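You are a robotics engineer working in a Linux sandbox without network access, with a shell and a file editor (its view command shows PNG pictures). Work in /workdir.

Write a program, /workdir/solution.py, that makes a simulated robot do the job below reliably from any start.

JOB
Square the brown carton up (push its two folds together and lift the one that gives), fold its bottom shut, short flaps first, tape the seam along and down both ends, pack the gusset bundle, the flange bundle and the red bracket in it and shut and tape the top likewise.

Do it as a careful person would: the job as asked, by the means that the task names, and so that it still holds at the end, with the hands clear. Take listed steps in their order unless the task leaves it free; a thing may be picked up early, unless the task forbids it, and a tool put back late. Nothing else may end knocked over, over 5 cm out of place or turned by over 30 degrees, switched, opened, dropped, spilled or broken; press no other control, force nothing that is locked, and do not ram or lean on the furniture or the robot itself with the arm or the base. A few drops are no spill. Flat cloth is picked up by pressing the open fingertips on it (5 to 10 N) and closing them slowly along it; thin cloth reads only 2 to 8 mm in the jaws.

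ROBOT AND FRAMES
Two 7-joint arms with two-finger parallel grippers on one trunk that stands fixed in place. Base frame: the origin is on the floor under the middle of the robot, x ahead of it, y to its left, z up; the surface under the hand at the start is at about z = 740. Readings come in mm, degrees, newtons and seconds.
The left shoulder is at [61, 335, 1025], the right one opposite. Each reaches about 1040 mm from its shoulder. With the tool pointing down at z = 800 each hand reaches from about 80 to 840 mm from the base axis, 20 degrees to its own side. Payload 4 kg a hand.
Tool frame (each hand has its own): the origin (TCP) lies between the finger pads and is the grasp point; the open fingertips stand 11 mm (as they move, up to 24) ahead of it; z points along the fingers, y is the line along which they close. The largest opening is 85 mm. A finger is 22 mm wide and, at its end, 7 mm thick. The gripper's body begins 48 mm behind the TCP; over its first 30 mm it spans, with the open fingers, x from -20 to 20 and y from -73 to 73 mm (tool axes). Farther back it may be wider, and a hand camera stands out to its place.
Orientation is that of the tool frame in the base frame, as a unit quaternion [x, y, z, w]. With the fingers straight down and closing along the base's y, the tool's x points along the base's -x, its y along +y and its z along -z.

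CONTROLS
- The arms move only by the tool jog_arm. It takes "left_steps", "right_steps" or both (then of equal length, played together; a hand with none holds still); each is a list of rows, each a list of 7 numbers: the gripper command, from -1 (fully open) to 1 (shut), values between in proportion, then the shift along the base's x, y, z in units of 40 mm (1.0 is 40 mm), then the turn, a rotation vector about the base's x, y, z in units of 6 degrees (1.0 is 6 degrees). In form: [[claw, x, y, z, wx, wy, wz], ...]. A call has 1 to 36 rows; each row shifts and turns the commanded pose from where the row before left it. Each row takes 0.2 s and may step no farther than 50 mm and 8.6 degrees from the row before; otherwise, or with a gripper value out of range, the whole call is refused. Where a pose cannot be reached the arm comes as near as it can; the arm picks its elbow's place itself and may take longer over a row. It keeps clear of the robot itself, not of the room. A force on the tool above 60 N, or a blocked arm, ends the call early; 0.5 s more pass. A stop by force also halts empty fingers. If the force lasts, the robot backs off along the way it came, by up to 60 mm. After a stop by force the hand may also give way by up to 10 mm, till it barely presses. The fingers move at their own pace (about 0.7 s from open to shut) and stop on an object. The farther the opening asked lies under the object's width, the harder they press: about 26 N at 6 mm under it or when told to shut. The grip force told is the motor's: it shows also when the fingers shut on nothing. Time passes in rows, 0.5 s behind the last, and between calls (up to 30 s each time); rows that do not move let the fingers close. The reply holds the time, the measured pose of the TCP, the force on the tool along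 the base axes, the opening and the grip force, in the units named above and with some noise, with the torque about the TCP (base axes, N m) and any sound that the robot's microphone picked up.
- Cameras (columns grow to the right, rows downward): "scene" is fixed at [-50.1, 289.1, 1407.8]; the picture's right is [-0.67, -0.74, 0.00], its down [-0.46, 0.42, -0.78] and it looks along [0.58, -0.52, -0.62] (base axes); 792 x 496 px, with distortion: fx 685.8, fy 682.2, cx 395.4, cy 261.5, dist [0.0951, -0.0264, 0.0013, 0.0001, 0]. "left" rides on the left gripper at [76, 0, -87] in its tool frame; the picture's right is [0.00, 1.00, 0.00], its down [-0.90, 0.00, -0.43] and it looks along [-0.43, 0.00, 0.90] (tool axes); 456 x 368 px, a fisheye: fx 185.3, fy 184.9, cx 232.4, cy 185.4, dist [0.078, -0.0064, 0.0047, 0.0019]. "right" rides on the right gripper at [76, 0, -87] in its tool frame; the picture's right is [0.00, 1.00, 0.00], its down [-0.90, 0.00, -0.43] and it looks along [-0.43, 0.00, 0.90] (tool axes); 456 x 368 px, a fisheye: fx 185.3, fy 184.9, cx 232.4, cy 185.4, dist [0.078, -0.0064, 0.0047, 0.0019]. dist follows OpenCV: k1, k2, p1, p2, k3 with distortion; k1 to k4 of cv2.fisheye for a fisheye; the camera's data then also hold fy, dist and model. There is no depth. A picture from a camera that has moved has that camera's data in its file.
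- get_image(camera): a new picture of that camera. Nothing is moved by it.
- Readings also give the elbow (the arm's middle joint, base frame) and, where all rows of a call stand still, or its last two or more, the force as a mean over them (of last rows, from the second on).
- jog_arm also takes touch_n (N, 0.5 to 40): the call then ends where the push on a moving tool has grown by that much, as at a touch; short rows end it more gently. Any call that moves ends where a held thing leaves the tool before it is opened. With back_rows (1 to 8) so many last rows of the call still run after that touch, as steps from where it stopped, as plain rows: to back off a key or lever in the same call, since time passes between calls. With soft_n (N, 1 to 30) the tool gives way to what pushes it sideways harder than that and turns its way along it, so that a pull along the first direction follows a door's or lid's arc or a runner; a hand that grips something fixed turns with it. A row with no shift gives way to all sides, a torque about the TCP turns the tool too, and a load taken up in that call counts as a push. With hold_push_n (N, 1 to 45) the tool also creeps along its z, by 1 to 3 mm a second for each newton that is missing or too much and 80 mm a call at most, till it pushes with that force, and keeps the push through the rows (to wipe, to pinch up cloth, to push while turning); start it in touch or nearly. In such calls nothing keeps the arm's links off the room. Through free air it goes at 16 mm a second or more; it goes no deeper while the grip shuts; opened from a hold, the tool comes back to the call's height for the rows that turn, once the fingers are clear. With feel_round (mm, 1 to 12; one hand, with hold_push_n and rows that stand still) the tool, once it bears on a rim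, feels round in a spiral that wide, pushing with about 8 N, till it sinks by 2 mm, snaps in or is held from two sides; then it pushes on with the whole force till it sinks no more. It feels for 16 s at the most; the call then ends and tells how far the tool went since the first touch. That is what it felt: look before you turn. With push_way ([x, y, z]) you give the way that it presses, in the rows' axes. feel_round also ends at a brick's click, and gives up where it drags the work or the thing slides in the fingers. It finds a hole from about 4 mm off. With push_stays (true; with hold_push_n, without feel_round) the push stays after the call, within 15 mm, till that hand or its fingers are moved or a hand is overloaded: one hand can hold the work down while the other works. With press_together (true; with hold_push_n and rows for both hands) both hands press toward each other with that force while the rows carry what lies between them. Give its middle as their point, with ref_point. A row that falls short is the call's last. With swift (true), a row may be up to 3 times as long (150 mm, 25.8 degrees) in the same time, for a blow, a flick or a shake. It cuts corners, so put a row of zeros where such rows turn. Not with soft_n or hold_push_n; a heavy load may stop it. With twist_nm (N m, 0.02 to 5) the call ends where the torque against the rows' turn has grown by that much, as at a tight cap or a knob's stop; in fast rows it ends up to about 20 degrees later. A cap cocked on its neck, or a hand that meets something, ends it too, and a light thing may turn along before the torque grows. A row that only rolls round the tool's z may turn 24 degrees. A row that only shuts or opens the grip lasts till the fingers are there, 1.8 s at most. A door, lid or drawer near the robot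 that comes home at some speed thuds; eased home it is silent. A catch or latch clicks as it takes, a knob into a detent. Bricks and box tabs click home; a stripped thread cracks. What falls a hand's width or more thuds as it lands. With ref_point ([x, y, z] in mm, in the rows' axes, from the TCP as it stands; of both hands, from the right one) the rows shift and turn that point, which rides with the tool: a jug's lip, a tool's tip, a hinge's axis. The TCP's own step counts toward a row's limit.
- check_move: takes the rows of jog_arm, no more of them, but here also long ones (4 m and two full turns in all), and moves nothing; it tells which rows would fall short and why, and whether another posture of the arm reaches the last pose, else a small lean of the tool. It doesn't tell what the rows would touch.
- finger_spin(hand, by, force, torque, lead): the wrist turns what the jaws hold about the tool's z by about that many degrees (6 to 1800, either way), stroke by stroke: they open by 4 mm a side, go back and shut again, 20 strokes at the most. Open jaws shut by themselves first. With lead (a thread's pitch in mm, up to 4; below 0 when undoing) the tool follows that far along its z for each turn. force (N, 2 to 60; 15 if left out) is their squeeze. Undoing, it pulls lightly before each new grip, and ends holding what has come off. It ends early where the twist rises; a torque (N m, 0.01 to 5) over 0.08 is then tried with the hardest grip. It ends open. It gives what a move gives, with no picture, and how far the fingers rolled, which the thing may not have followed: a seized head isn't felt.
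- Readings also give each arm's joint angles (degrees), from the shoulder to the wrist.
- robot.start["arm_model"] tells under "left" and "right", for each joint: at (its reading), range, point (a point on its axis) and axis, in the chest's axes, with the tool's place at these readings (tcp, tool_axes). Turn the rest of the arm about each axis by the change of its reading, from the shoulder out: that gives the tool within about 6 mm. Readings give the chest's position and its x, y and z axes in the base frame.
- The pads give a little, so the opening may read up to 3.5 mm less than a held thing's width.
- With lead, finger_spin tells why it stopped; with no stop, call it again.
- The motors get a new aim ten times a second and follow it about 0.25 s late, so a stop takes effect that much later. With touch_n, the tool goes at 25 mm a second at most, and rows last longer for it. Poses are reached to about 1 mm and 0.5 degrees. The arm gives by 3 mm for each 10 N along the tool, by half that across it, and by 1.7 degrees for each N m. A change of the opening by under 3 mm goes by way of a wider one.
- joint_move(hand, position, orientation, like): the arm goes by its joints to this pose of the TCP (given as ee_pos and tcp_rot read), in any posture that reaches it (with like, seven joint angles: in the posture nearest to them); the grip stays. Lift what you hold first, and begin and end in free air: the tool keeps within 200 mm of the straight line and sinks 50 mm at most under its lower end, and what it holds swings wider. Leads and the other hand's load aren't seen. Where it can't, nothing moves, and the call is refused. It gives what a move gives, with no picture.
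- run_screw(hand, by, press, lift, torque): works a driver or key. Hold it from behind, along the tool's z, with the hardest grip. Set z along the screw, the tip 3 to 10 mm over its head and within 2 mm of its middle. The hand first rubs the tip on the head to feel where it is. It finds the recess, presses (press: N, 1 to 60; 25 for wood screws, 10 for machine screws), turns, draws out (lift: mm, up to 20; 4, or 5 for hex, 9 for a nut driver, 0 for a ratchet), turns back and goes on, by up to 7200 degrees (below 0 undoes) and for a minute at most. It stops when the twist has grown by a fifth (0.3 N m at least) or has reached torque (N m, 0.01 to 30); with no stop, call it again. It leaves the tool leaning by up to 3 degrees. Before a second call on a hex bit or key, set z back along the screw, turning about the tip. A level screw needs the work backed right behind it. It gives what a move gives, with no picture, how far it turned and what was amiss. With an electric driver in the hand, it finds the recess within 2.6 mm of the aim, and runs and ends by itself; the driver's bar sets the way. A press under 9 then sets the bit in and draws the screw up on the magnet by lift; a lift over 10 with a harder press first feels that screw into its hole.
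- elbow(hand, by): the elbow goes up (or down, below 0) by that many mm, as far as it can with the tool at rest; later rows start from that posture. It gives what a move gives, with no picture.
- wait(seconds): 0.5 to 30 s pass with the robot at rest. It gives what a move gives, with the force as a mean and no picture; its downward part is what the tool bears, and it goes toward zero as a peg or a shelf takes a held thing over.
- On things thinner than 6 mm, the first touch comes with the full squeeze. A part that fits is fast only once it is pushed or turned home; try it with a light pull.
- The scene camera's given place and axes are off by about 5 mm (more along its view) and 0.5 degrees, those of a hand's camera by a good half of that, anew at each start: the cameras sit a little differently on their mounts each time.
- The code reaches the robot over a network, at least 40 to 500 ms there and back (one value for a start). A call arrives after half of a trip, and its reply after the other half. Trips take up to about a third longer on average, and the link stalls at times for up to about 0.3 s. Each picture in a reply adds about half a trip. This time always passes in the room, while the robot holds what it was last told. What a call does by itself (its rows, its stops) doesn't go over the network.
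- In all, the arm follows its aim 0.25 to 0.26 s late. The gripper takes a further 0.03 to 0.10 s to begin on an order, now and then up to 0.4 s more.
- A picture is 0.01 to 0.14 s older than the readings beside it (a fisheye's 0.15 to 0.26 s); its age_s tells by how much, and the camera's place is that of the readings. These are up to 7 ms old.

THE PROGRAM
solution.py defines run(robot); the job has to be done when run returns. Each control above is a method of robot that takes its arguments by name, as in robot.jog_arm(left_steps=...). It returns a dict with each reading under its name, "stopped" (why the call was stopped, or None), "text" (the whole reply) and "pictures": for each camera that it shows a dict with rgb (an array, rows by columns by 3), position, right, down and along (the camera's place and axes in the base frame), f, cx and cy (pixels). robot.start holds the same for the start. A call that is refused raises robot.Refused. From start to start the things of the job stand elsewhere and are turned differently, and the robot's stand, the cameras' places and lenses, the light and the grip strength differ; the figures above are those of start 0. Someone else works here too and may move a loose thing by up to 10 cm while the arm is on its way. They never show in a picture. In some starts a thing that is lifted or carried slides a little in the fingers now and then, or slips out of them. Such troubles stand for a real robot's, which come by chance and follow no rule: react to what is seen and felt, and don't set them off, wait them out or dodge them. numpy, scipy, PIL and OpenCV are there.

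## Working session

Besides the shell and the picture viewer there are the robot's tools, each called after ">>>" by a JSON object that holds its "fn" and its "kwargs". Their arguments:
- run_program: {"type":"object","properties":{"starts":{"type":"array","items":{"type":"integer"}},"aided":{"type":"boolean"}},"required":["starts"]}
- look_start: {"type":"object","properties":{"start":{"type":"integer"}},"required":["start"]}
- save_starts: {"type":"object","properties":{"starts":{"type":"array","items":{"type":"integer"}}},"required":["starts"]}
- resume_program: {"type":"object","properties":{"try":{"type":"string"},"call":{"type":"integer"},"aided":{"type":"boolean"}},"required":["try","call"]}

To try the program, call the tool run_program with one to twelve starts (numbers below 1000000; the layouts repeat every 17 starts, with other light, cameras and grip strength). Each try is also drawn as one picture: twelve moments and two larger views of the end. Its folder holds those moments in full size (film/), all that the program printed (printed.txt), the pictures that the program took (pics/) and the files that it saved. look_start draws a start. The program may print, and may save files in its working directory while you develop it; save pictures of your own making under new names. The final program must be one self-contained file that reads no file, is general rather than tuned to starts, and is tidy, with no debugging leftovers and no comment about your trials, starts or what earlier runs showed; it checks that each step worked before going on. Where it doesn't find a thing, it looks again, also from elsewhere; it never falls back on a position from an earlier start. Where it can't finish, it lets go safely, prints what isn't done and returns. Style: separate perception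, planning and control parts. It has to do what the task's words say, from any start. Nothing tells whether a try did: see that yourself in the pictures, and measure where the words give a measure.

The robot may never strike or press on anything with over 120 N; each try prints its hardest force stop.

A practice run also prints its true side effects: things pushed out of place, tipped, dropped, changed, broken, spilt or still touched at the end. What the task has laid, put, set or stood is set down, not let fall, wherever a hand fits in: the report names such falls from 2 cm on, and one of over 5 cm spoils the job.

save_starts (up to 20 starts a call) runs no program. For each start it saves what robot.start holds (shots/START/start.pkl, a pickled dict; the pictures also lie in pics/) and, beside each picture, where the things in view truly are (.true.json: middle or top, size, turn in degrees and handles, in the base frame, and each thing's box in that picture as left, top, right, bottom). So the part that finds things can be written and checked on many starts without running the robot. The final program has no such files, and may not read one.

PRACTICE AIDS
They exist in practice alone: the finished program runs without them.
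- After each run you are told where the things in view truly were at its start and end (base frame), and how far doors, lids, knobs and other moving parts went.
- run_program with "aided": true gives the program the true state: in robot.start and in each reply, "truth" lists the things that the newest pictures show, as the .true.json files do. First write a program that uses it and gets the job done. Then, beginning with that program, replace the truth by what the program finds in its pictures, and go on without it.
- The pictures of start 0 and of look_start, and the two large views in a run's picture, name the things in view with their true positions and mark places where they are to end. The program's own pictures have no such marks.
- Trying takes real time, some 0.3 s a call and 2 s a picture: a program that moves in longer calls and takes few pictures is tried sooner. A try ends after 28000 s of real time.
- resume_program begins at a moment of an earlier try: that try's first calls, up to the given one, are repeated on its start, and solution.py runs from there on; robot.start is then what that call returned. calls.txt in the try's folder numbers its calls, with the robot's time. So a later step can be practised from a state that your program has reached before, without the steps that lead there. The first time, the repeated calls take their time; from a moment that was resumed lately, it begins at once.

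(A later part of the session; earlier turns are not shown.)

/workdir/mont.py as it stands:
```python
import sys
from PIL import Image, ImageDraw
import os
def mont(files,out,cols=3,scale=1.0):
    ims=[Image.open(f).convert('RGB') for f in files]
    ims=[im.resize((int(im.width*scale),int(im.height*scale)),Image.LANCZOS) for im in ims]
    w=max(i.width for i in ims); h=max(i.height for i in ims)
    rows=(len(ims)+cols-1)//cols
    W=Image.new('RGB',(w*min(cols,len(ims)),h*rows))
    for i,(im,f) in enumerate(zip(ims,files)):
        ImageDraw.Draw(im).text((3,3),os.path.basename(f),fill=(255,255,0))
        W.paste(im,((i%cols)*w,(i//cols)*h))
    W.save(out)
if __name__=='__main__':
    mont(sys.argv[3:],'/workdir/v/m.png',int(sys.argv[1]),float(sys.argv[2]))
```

```bash
cd /workdir; sed -E 's/ F\[[^]]*\] g[0-9/]*//g' runs/054_start14/log.txt | cut -c1-200 | awk '/=== step 4/{exit} 1'; echo; sed -E 's/ F\[[^]]*\] g[0-9/]*//g' runs/054_start1/log.txt | cut -c1-230 | head -50
```

```text
=== step 0 square the carton up from call 0
[1] search<find_carton 1s | l [561 277 1074] q[-14 31 -38 65 18 89 160] | r [517 -164 1077] q[-3 29 -42 69 19 88 145] 
[2] search<find_carton joint_move 12s | l [400 145 1075] q[-12 17 -54 88 14 82 -43] 
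[3] search<find_carton 17s | l [400 145 1075] q[-12 17 -54 88 14 82 -43] | r [399 -178 1074] q[11 9 -15 92 2 79 -2] 
[4] search<find_carton 18s | l [400 145 1075] q[-12 17 -54 88 14 82 -43] | r [399 -178 1074] q[11 9 -15 92 2 79 -2] 
   carton (Place(origin=array([ 488., -124.,  740.]), yaw=-75.0), Shape(lying=True, shear=2.0, short=0.0, long=0.0))
[6] reach_carton<square joint_move 24s | l [453 8 1075] q[48 28 15 65 -7 88 -139] 
[7] reach_carton<square joint_move 29s | r [562 -401 1075] q[-24 30 -30 64 15 89 -78] 
[8] reach_carton<square 30s | l [453 8 1075] q[48 28 15 65 -7 88 -139] | r [562 -401 1075] q[-24 30 -30 64 15 89 -78] 
[9] reach_carton<square 33s | l [456 8 864] q[48 38 15 89 -12 55 -134] | r [563 -399 863] q[-24 41 -27 88 21 56 -84] 
   carton (Place(origin=array([ 488., -124.,  740.]), yaw=-75.0), Shape(lying=True, shear=2.0, short=0.0, long=0.0))
[12] reach_carton<square 34s | l [456 8 864] q[48 38 15 89 -12 55 -134] | r [563 -399 863] q[-24 41 -27 88 21 56 -84] 
[13] descend<square 39s | l [455 3 766] q[48 47 13 92 -15 42 -132] | r [561 -395 766] q[-21 49 -22 93 25 44 -88] 
[14] square 42s | l [459 -10 764] q[49 49 14 88 -14 46 -134] | r [558 -387 766] q[-19 48 -21 94 25 42 -90] 
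[15] square 44s | l [460 -13 764] q[49 49 14 88 -14 46 -134] | r [558 -388 810] q[-21 44 -24 93 23 48 -88] 
[16] square 51s | l [489 -124 763] q[-2 74 -54 108 -14 -18 -98] | r [527 -272 887] q[34 45 -3 95 52 74 -143] 
[17] square 54s | r [529 -278 926] q[31 40 -5 94 51 76 -138] 
[18] square 56s | l [480 -98 864] q[-6 56 -54 112 -22 -8 -101] | r [529 -279 985] q[31 35 -5 91 49 82 -131] 
[19] search<find_carton 58s | l [479 -97 1073] q[-5 26 -48 99 -28 26 -117] | r [530 -276 1074] q[31 29 -6 83 48 91 -121] 
[20] search<find_carton 63s | l [399 147 1075] q[-14 18 -57 88 15 82 -44] | r [484 -279 1073] q[-11 18 -25 82 8 82 -7] 
[21] search<find_carton 64s | l [399 147 1075] q[-14 18 -57 88 15 82 -44] | r [484 -279 1073] q[-11 18 -25 82 8 82 -7] 
   carton (Place(origin=array([ 528., -273.,  740.]), yaw=-75.0), Shape(lying=True, shear=80.6, short=0.0, long=0.0))
=== step 1 stand it bottom up from call 22
[23] reach_carton<carry joint_move 69s | l [486 -118 1075] q[48 21 21 93 -57 46 -101] 
[24] reach_carton<carry joint_move 74s | r [550 -436 1075] q[-45 57 -54 41 0 113 -73] 
[25] reach_carton<carry 75s | l [487 -118 1075] q[48 21 21 93 -57 46 -101] | r [550 -437 1075] q[-45 57 -54 41 0 114 -73] 
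[26] reach_carton<carry 77s | l [488 -116 936] q[40 32 10 105 -81 34 -70] | r [576 -451 937] q[-45 67 -51 46 5 102 -65] 
   carton (Place(origin=array([ 528., -273.,  740.]), yaw=-75.0), Shape(lying=True, shear=80.6, short=0.0, long=0.0))
[29] reach_carton<carry 79s | l [488 -116 936] q[40 32 10 105 -81 34 -70] | r [576 -451 937] q[-45 67 -51 46 5 102 -65] 
[30] descend<carry 84s | l [490 -132 826] q[40 45 8 107 -106 34 -43] | r [571 -437 826] q[-46 73 -48 55 9 89 -61] 
[31] carry<stand_up 86s | l [498 -155 825] q[40 47 7 102 -103 32 -48] | r [566 -416 827] q[-46 71 -48 60 8 84 -63] 
[32] carry<stand_up 94s | l [442 -62 870] q[8 68 -5 111 -99 85 -91] | r [441 -327 872] q[-59 76 -32 92 -33 82 -124] 
[33] carry<stand_up 95s | l [442 -61 863] q[8 69 -5 110 -99 85 -90] | r [441 -327 864] q[-58 78 -32 91 -33 83 -123] 
[34] carry<stand_up 96s | l [440 -58 863] q[8 69 -4 111 -98 86 -90] | r [439 -332 863] q[-58 77 -31 90 -33 84 -123] !! stopped in row 3 (right hand): the held thing left the tool; the commanded pose i
[35] carry<stand_up 98s | l [441 -33 861] q[6 69 -3 111 -95 87 -89] | r [441 -357 863] q[-59 77 -30 87 -32 88 -124] 
[36] carry<stand_up 100s | l [441 -16 1032] q[3 44 -3 118 -93 87 -108] | r [438 -373 1032] q[-64 59 -37 90 -39 97 -136] 
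[37] search<find_carton 101s | l [439 -17 1076] q[3 37 -4 118 -93 86 -115] | r [440 -373 1074] q[-64 54 -37 89 -42 100 -140] 
[38] search<find_carton joint_move 107s | l [400 145 1074] q[-11 18 -54 88 14 82 -43] 
[39] search<find_carton 115s | l [400 145 1075] q[-12 17 -54 88 14 82 -43] | r [402 -225 1075] q[-48 22 -82 94 16 79 -30] 
[40] search<find_carton 116s | l [400 145 1075] q[-12 17 -54 88 14 82 -43] | r [398 -212 1075] q[-37 24 -81 92 23 85 -25] 
[41] search<find_carton 117s | l [400 145 1075] q[-12 17 -54 88 14 82 -43] | r [398 -212 1075] q[-38 23 -81 92 23 84 -25] 
   carton (Place(origin=array([ 449., -195.,  864.]), yaw=np.float64(-90.0)), Shape(lying=False, shear=89.3, short=0.0, long=0.05))
=== step 2 fold the short bottom flaps from call 42
[43] reach_carton<fold 122s | l [448 -42 1073] q[8 25 -37 80 -5 63 -128] | r [449 -350 1074] q[-58 24 -54 87 -6 81 -84] 
[44] reach_carton<fold 124s | l [448 -42 1073] q[8 25 -37 80 -5 63 -128] | r [449 -350 1073] q[-58 24 -54 87 -6 81 -84] 
   carton (Place(origin=array([ 449., -195.,  864.]), yaw=np.float64(-90.0)), Shape(lying=False, shear=89.3, short=0.0, long=0.05))
[47] reach_carton<fold 125s | l [448 -42 1073] q[8 25 -37 80 -5 63 -128] | r [449 -350 1073] q[-58 24 -54 87 -6 81 -84] 
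[48] descend<fold 130s | l [448 -42 978] q[9 30 -35 92 -4 48 -125] | r [448 -352 978] q[-57 30 -53 99 -1 66 -82] 
[49] fold<fold_short 136s | l [449 -111 884] q[35 43 -20 76 10 56 -144] | r [448 -280 884] q[-27 29 -38 110 13 46 -107] 
[50] fold<fold_short wait 156s | l [449 -112 884] q[35 43 -20 76 10 56 -144] | r [448 -280 884] q[-27 29 -38 110 13 46 -106] 
[51] fold<fold_short 159s | l [449 -135 948] q[23 38 -31 83 2 46 -136] | r [447 -258 948] q[-45 30 -52 106 -2 53 -92] 
[52] fold<fold_short 161s | l [447 -136 1036] q[24 33 -31 73 0 59 -137] | r [447 -256 1038] q[-49 22 -56 96 -7 69 -92] 
[53] search<find_carton 162s | l [447 -134 1073] q[24 32 -30 68 -1 65 -138] | r [448 -258 1074] q[-49 20 -56 92 -8 75 -93] 
[54] search<find_carton 167s | l [399 146 1075] q[-9 16 -50 88 12 82 -41] | r [406 -210 1075] q[-36 25 -81 91 25 85 -26] 
[55] search<find_carton 168s | l [399 145 1075] q[-9 16 -50 88 12 82 -42] | r [406 -210 1075] q[-36 25 -81 91 25 85 -26] 
   carton (Place(origin=array([ 449.5, -196.5,  864. ]), yaw=np.float64(-89.7430699754965)), Shape(lying=False, shear=87.9, short=97.30000000000001, long=0.05))
=== step 3 fold the long bottom flaps from call 56
[57] reach_carton<fold 173s | l [343 -188 1090] q[16 22 -42 95 -21 34 -128] | r [555 -207 1090] q[-40 40 -55 75 -14 75 -93] 
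[58] reach_carton<fold 175s | l [342 -188 1090] q[16 22 -43 95 -21 33 -128] | r [556 -207 1090] q[-40 39 -55 75 -14 74 -93] 
   carton (Place(origin=array([ 450., -194.,  864.]), yaw=np.float64(-90.0)), Shape(lying=False, shear=87.9, short=97.30000000000001, long=0.05))
[61] reach_carton<fold 176s | l [344 -186 1090] q[15 22 -43 95 -22 34 -127] | r [556 -205 1090] q[-40 39 -55 75 -14 74 -93] 
[62] descend<fold 181s | l [342 -185 995] q[15 31 -45 105 -23 18 -118] | r [556 -207 993] q[-40 46 -54 85 -11 62 -87] 
[63] fold<fold_long 186s | l [424 -186 938] q[12 43 -44 98 -20 18 -112] | r [476 -205 937] q[-48 45 -56 106 -13 48 -80] 
[64] fold<fold_long wait 206s | l [424 -186 938] q[12 43 -44 98 -20 18 -112] | r [476 -205 937] q[-48 45 -56 106 -13 48 -80] 
[65] fold<fold_long 209s | l [404 -186 981] q[13 37 -43 97 -20 22 -116] | r [495 -205 981] q[-47 42 -58 99 -14 55 -84] 
[66] fold<fold_long 211s | l [401 -186 1070] q[14 29 -42 89 -19 36 -123] | r [494 -204 1069] q[-50 35 -61 91 -16 67 -89] 
[67] search<find_carton 216s | l [400 143 1074] q[-11 17 -52 88 13 81 -43] | r [408 -212 1074] q[-36 26 -81 91 26 86 -27] 
[68] search<find_carton 217s | l [400 143 1074] q[-10 17 -52 88 14 82 -42] | r [407 -211 1074] q[-36 26 -81 91 26 86 -27] 
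   carton (Place(origin=array([ 450. , -194.3,  864. ]), yaw=np.float64(-91.0)), Shape(lying=False, shear=88.2, short=97.19999999999999, long=53.5))

=== step 0 square the carton up from call 0
[1] search<find_carton 1s | l [375 38 1074] q[37 17 -8 82 2 82 135] 
[2] search<find_carton joint_move 9s | r [400 -179 1075] q[-21 17 -60 90 14 82 -15] 
[3] search<find_carton 14s | l [402 144 1075] q[45 11 20 90 -4 80 -24] | r [399 -178 1075] q[-21 17 -60 90 14 82 -15] 
[4] search<find_carton 16s | l [402 144 1075] q[45 11 20 90 -4 80 -24] | r [399 -178 1075] q[-21 17 -60 90 14 82 -15] 
   carton (Place(origin=array([ 365., -205.,  740.]), yaw=-97.0), Shape(lying=True, shear=2.0, short=0.0, long=0.0))
[6] reach_carton<square joint_move 27s | r [330 -490 1075] q[-91 42 -112 99 -141 -97 62] 
[7] reach_carton<square 30s | l [384 -69 1075] q[68 30 31 64 -15 90 -123] | r [330 -490 1075] q[-91 42 -112 99 -141 -97 62] 
[8] reach_carton<square 32s | l [383 -70 865] q[68 40 28 88 -21 57 -117] | r [329 -490 866] q[-83 54 -90 125 -120 -71 47] 
   carton (Place(origin=array([ 365., -205.,  740.]), yaw=-97.0), Shape(lying=True, shear=2.0, short=0.0, long=0.0))
[11] reach_carton<square 34s | l [383 -70 865] q[68 40 28 88 -21 57 -117] | r [329 -490 866] q[-83 54 -90 125 -120 -71 47] 
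[12] descend<square 39s | l [381 -77 766] q[66 49 24 92 -26 45 -114] | r [330 -483 764] q[-75 64 -74 131 -101 -62 34] 
[13] square 42s | l [382 -87 766] q[67 51 25 88 -24 49 -117] | r [331 -474 764] q[-72 63 -74 132 -100 -63 29] 
[14] square 44s | l [382 -92 765] q[67 51 25 88 -25 48 -116] | r [332 -473 810] q[-76 59 -81 130 -110 -65 36] 
[15] square 51s | l [367 -206 763] q[7 77 -58 104 -46 -9 -56] | r [346 -353 886] q[-2 52 -56 117 -125 -99 -8] 
[16] square 54s | r [345 -364 924] q[-6 46 -60 117 -127 -100 -2] 
[17] square 56s | l [368 -179 864] q[8 54 -50 108 -55 6 -63] | r [346 -363 984] q[-8 36 -59 114 -132 -103 9] 
[18] search<find_carton 59s | l [370 -181 1074] q[19 25 -29 94 -45 41 -97] | r [344 -363 1074] q[-8 23 -55 105 -137 -108 26] 
REFUSED joint_move it found no way there; nothing moved
[19] search<find_carton 68s | l [391 48 1075] q[12 14 -24 88 -8 72 -58] | r [312 -360 1074] q[-21 -6 -28 108 -168 -81 -115] 
[20] search<find_carton 71s | l [400 136 1075] q[9 12 -25 88 4 80 -36] | r [300 -360 1074] q[15 -10 16 110 -175 -80 -176] !! right hand out of reach, approached as far as the arm can: row 14 (row 14: joint 5, 7 at its end (1 is at
[21] search<find_carton 72s | l [400 140 1075] q[9 12 -25 89 5 80 -35] | r [301 -361 1074] q[15 -10 16 110 -175 -80 -175] !! right hand out of reach, approached as far as the arm can: row 1 (row 1: joint 5, 7 at its end (1 is at t
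[22] search<find_carton 73s | l [399 142 1075] q[9 12 -25 88 5 80 -34] | r [300 -362 1074] q[15 -10 17 110 -176 -80 -175] !! right hand out of reach, approached as far as the arm can: row 1 (row 1: joint 5, 7 at its end (1 is at t
[23] search<find_carton 74s | l [399 144 1075] q[9 12 -25 88 5 81 -34] | r [300 -362 1074] q[15 -10 17 110 -176 -80 -175] !! right hand out of reach, approached as far as the arm can: row 1 (row 1: joint 5, 7 at its end (1 is at t
[24] search<find_carton 75s | l [400 144 1075] q[9 12 -25 88 5 80 -34] | r [300 -363 1074] q[15 -10 17 110 -176 -80 -175] !! right hand out of reach, approached as far as the arm can: row 1 (row 1: joint 5, 7 at its end (1 is at t
PRINT Trying to square the carton up: the right hand cannot get to where it is needed.
=== step 0 square the carton up from call 24
REFUSED joint_move it found no way there; nothing moved
[25] search<find_carton 76s | l [400 146 1075] q[9 12 -24 89 5 80 -34] | r [300 -363 1074] q[15 -10 17 110 -176 -80 -175] !! right hand out of reach, approached as far as the arm can: row 1 (row 1: joint 5, 7 at its end (1 is at t
[26] search<find_carton 77s | l [400 145 1076] q[9 12 -24 89 5 80 -34] | r [300 -364 1074] q[14 -10 17 110 -176 -80 -175] !! right hand out of reach, approached as far as the arm can: row 1 (row 1: joint 5, 7 at its end (1 is at t
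[27] search<find_carton 78s | l [400 145 1075] q[9 12 -24 89 5 80 -34] | r [300 -364 1074] q[15 -10 17 110 -176 -80 -175] !! right hand out of reach, approached as far as the arm can: row 1 (row 1: joint 5, 7 at its end (1 is at t
[28] search<find_carton 79s | l [400 145 1075] q[9 12 -24 89 5 80 -34] | r [300 -365 1074] q[14 -10 17 110 -176 -80 -175] !! right hand out of reach, approached as far as the arm can: row 1 (row 1: joint 5, 7 at its end (1 is at t
[29] search<find_carton 80s | l [400 145 1074] q[9 12 -24 88 5 81 -34] | r [301 -366 1074] q[14 -10 17 110 -176 -80 -175] !! right hand out of reach, approached as far as the arm can: row 1 (row 1: joint 5, 7 at its end (1 is at t
PRINT Trying to square the carton up: the right hand cannot get to where it is needed.
=== step 0 square the carton up from call 29
REFUSED joint_move it found no way there; nothing moved
[30] search<find_carton 81s | l [401 146 1075] q[9 12 -24 89 5 80 -34] | r [300 -367 1074] q[14 -10 17 110 -176 -80 -175] !! right hand out of reach, approached as far as the arm can: row 1 (row 1: joint 5, 7 at its end (1 is at t
[31] search<find_carton 82s | l [400 145 1074] q[9 12 -24 89 5 80 -34] | r [301 -367 1074] q[14 -10 17 110 -176 -80 -175] !! right hand out of reach, approached as far as the arm can: row 1 (row 1: joint 5, 7 at its end (1 is at t
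[32] search<find_carton 82s | l [400 145 1076] q[9 12 -24 89 5 80 -34] | r [301 -367 1074] q[14 -10 17 110 -176 -80 -175] !! right hand out of reach, approached as far as the arm can: row 1 (row 1: joint 5, 7 at its end (1 is at t
[33] search<find_carton 83s | l [401 144 1074] q[9 13 -24 88 5 81 -34] | r [300 -368 1074] q[14 -10 17 110 -176 -80 -175] !! right hand out of reach, approached as far as the arm can: row 1 (row 1: joint 5, 7 at its end (1 is at t
[34] search<find_carton 84s | l [400 145 1076] q[9 12 -24 89 5 80 -34] | r [300 -368 1074] q[14 -10 17 110 -176 -80 -175] !! right hand out of reach, approached as far as the arm can: row 1 (row 1: joint 5, 7 at its end (1 is at t
PRINT Trying to square the carton up: the right hand cannot get to where it is needed.
PRINT Not done: square the carton up, stand it bottom up, fold the short bottom flaps, fold the long bottom flaps, tape the bottom, turn it over, pack the gusset bundle, pack the flange bundle, pack the red bracket, fold the short
```

```bash
cd /workdir; grep -n "push_way\|hold_push" runs/037_start10/solution.py | cut -c1-260; cut -c1-260 runs/037_start10/log.txt | head -40; tail -5 runs/037_start10/printed.txt | cut -c1-300
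```

```text
12:        c.go(right=(p+d,R),speed=speed,hold=hold,hold_push_n=push,push_way=[float(v) for v in way],tag=f'by {a} {z} {push}'); rep()
beta 47.7 grip at [-55.9 -17.1   2.9]
[121] -132 0 89 t=283.7 | r p=[ 551.4 -133.2 1063. ] e=[-0.4 -1.1  1. ] er=0.2 F=[ 0.1 -0.2 -4. ] M=[-0.05, 0.11, 0.01] op=22.5 gf=34.6  
      roller [-131.4    0.9    1. ] F [0.  0.2 0.3] L [-0.3 -1.  15.6] 100.4
[122] -128 0 89 t=285.1 | r p=[ 548.1 -134.7 1061.9] e=[-0.3 -0.4 -0.1] er=0.1 F=[ 0.8  0.1 -4.5] M=[-0.04, 0.11, 0.01] op=22.5 gf=34.4  
      roller [-127.7    0.4   -0.1] F [-0.7  0.3 -0.2] L [-0.8 -0.5 14.9] 99.9
      SOUND ['heard: rip'] {'heard': 'rip'}
[123] by 0 0 5.2 t=288.9 | r p=[ 540.9 -138.9 1062.7] e=[-7.5 -4.6  0.7] er=1.7 F=[ 3.2  1.6 -3.9] M=[0.38, -0.6, -0.07] op=22.5 gf=34.0 RESYNC  
      roller [-124.9    0.4   -0.1] F [-3.6  0.3  0.4] L [ 0.1 -1.  15.5] 97.7
[124] wait F l=[-0.8 -0.5 15. ] r=[ 3.2  2.  -5.2] M l=[0.05, 0.23, 0.09] r=[0.42, -0.6, -0.06] p l=[ 355.4 -244.2  927.7] r=[ 540.9 -138.9 1062.7]
      roller [-124.7    0.    -0.1] F [-3.8 -0.  -0.9] L [ 0.9  0.  15. ] 97.7
      SOUND ['heard: rip'] {'heard': 'rip'}
[125] by 0 20 5.2 t=292.3 | r p=[ 540.3 -139.3 1082.5] e=[-0.6 -0.4 -0.2] er=0.2 F=[ 4.3  1.9 -5. ] M=[0.36, -0.62, -0.03] op=22.5 gf=34.1 RESYNC  
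      roller [-124.3    0.7   19.7] F [-4.7  0.7 -0.7] L [ 0.5 -1.6 15.2] 100.2
      SOUND ['heard: rip'] {'heard': 'rip'}
[127] by 0 22 5.2 t=294.3 | r p=[ 540.  -139.7 1104.6] e=[-0.3 -0.4  0.1] er=0.2 F=[ 3.9  2.3 -4.5] M=[0.38, -0.69, -0.04] op=22.5 gf=34.4 RESYNC  
      roller [-124.1    0.4   41.8] F [-4.5  0.1 -0.2] L [ 1.   0.2 14.9] 103.3
[129] wait F l=[-1.1 -0.6 15.7] r=[ 3.8  1.8 -4.6] M l=[0.06, 0.22, 0.08] r=[0.36, -0.64, -0.04] p l=[ 354.6 -244.7  928. ] r=[ 539.9 -139.6 1104.6]
      roller [-124.     0.2   41.8] F [-4.2  0.5 -0.3] L [ 1.3 -0.1 15.7] 103.3
beta 47.8 grip at [-55.5 -17.7   2.1]
```

```bash
cd /workdir/runs/054_start14/ds; python3 /workdir/mont.py 4 0.85 5.png 10.png 11.png 22.png 27.png 28.png 42.png 45.png 46.png 56.png 59.png 60.png 69.png 72.png 73.png 127.png
```

```text
(no output)
```

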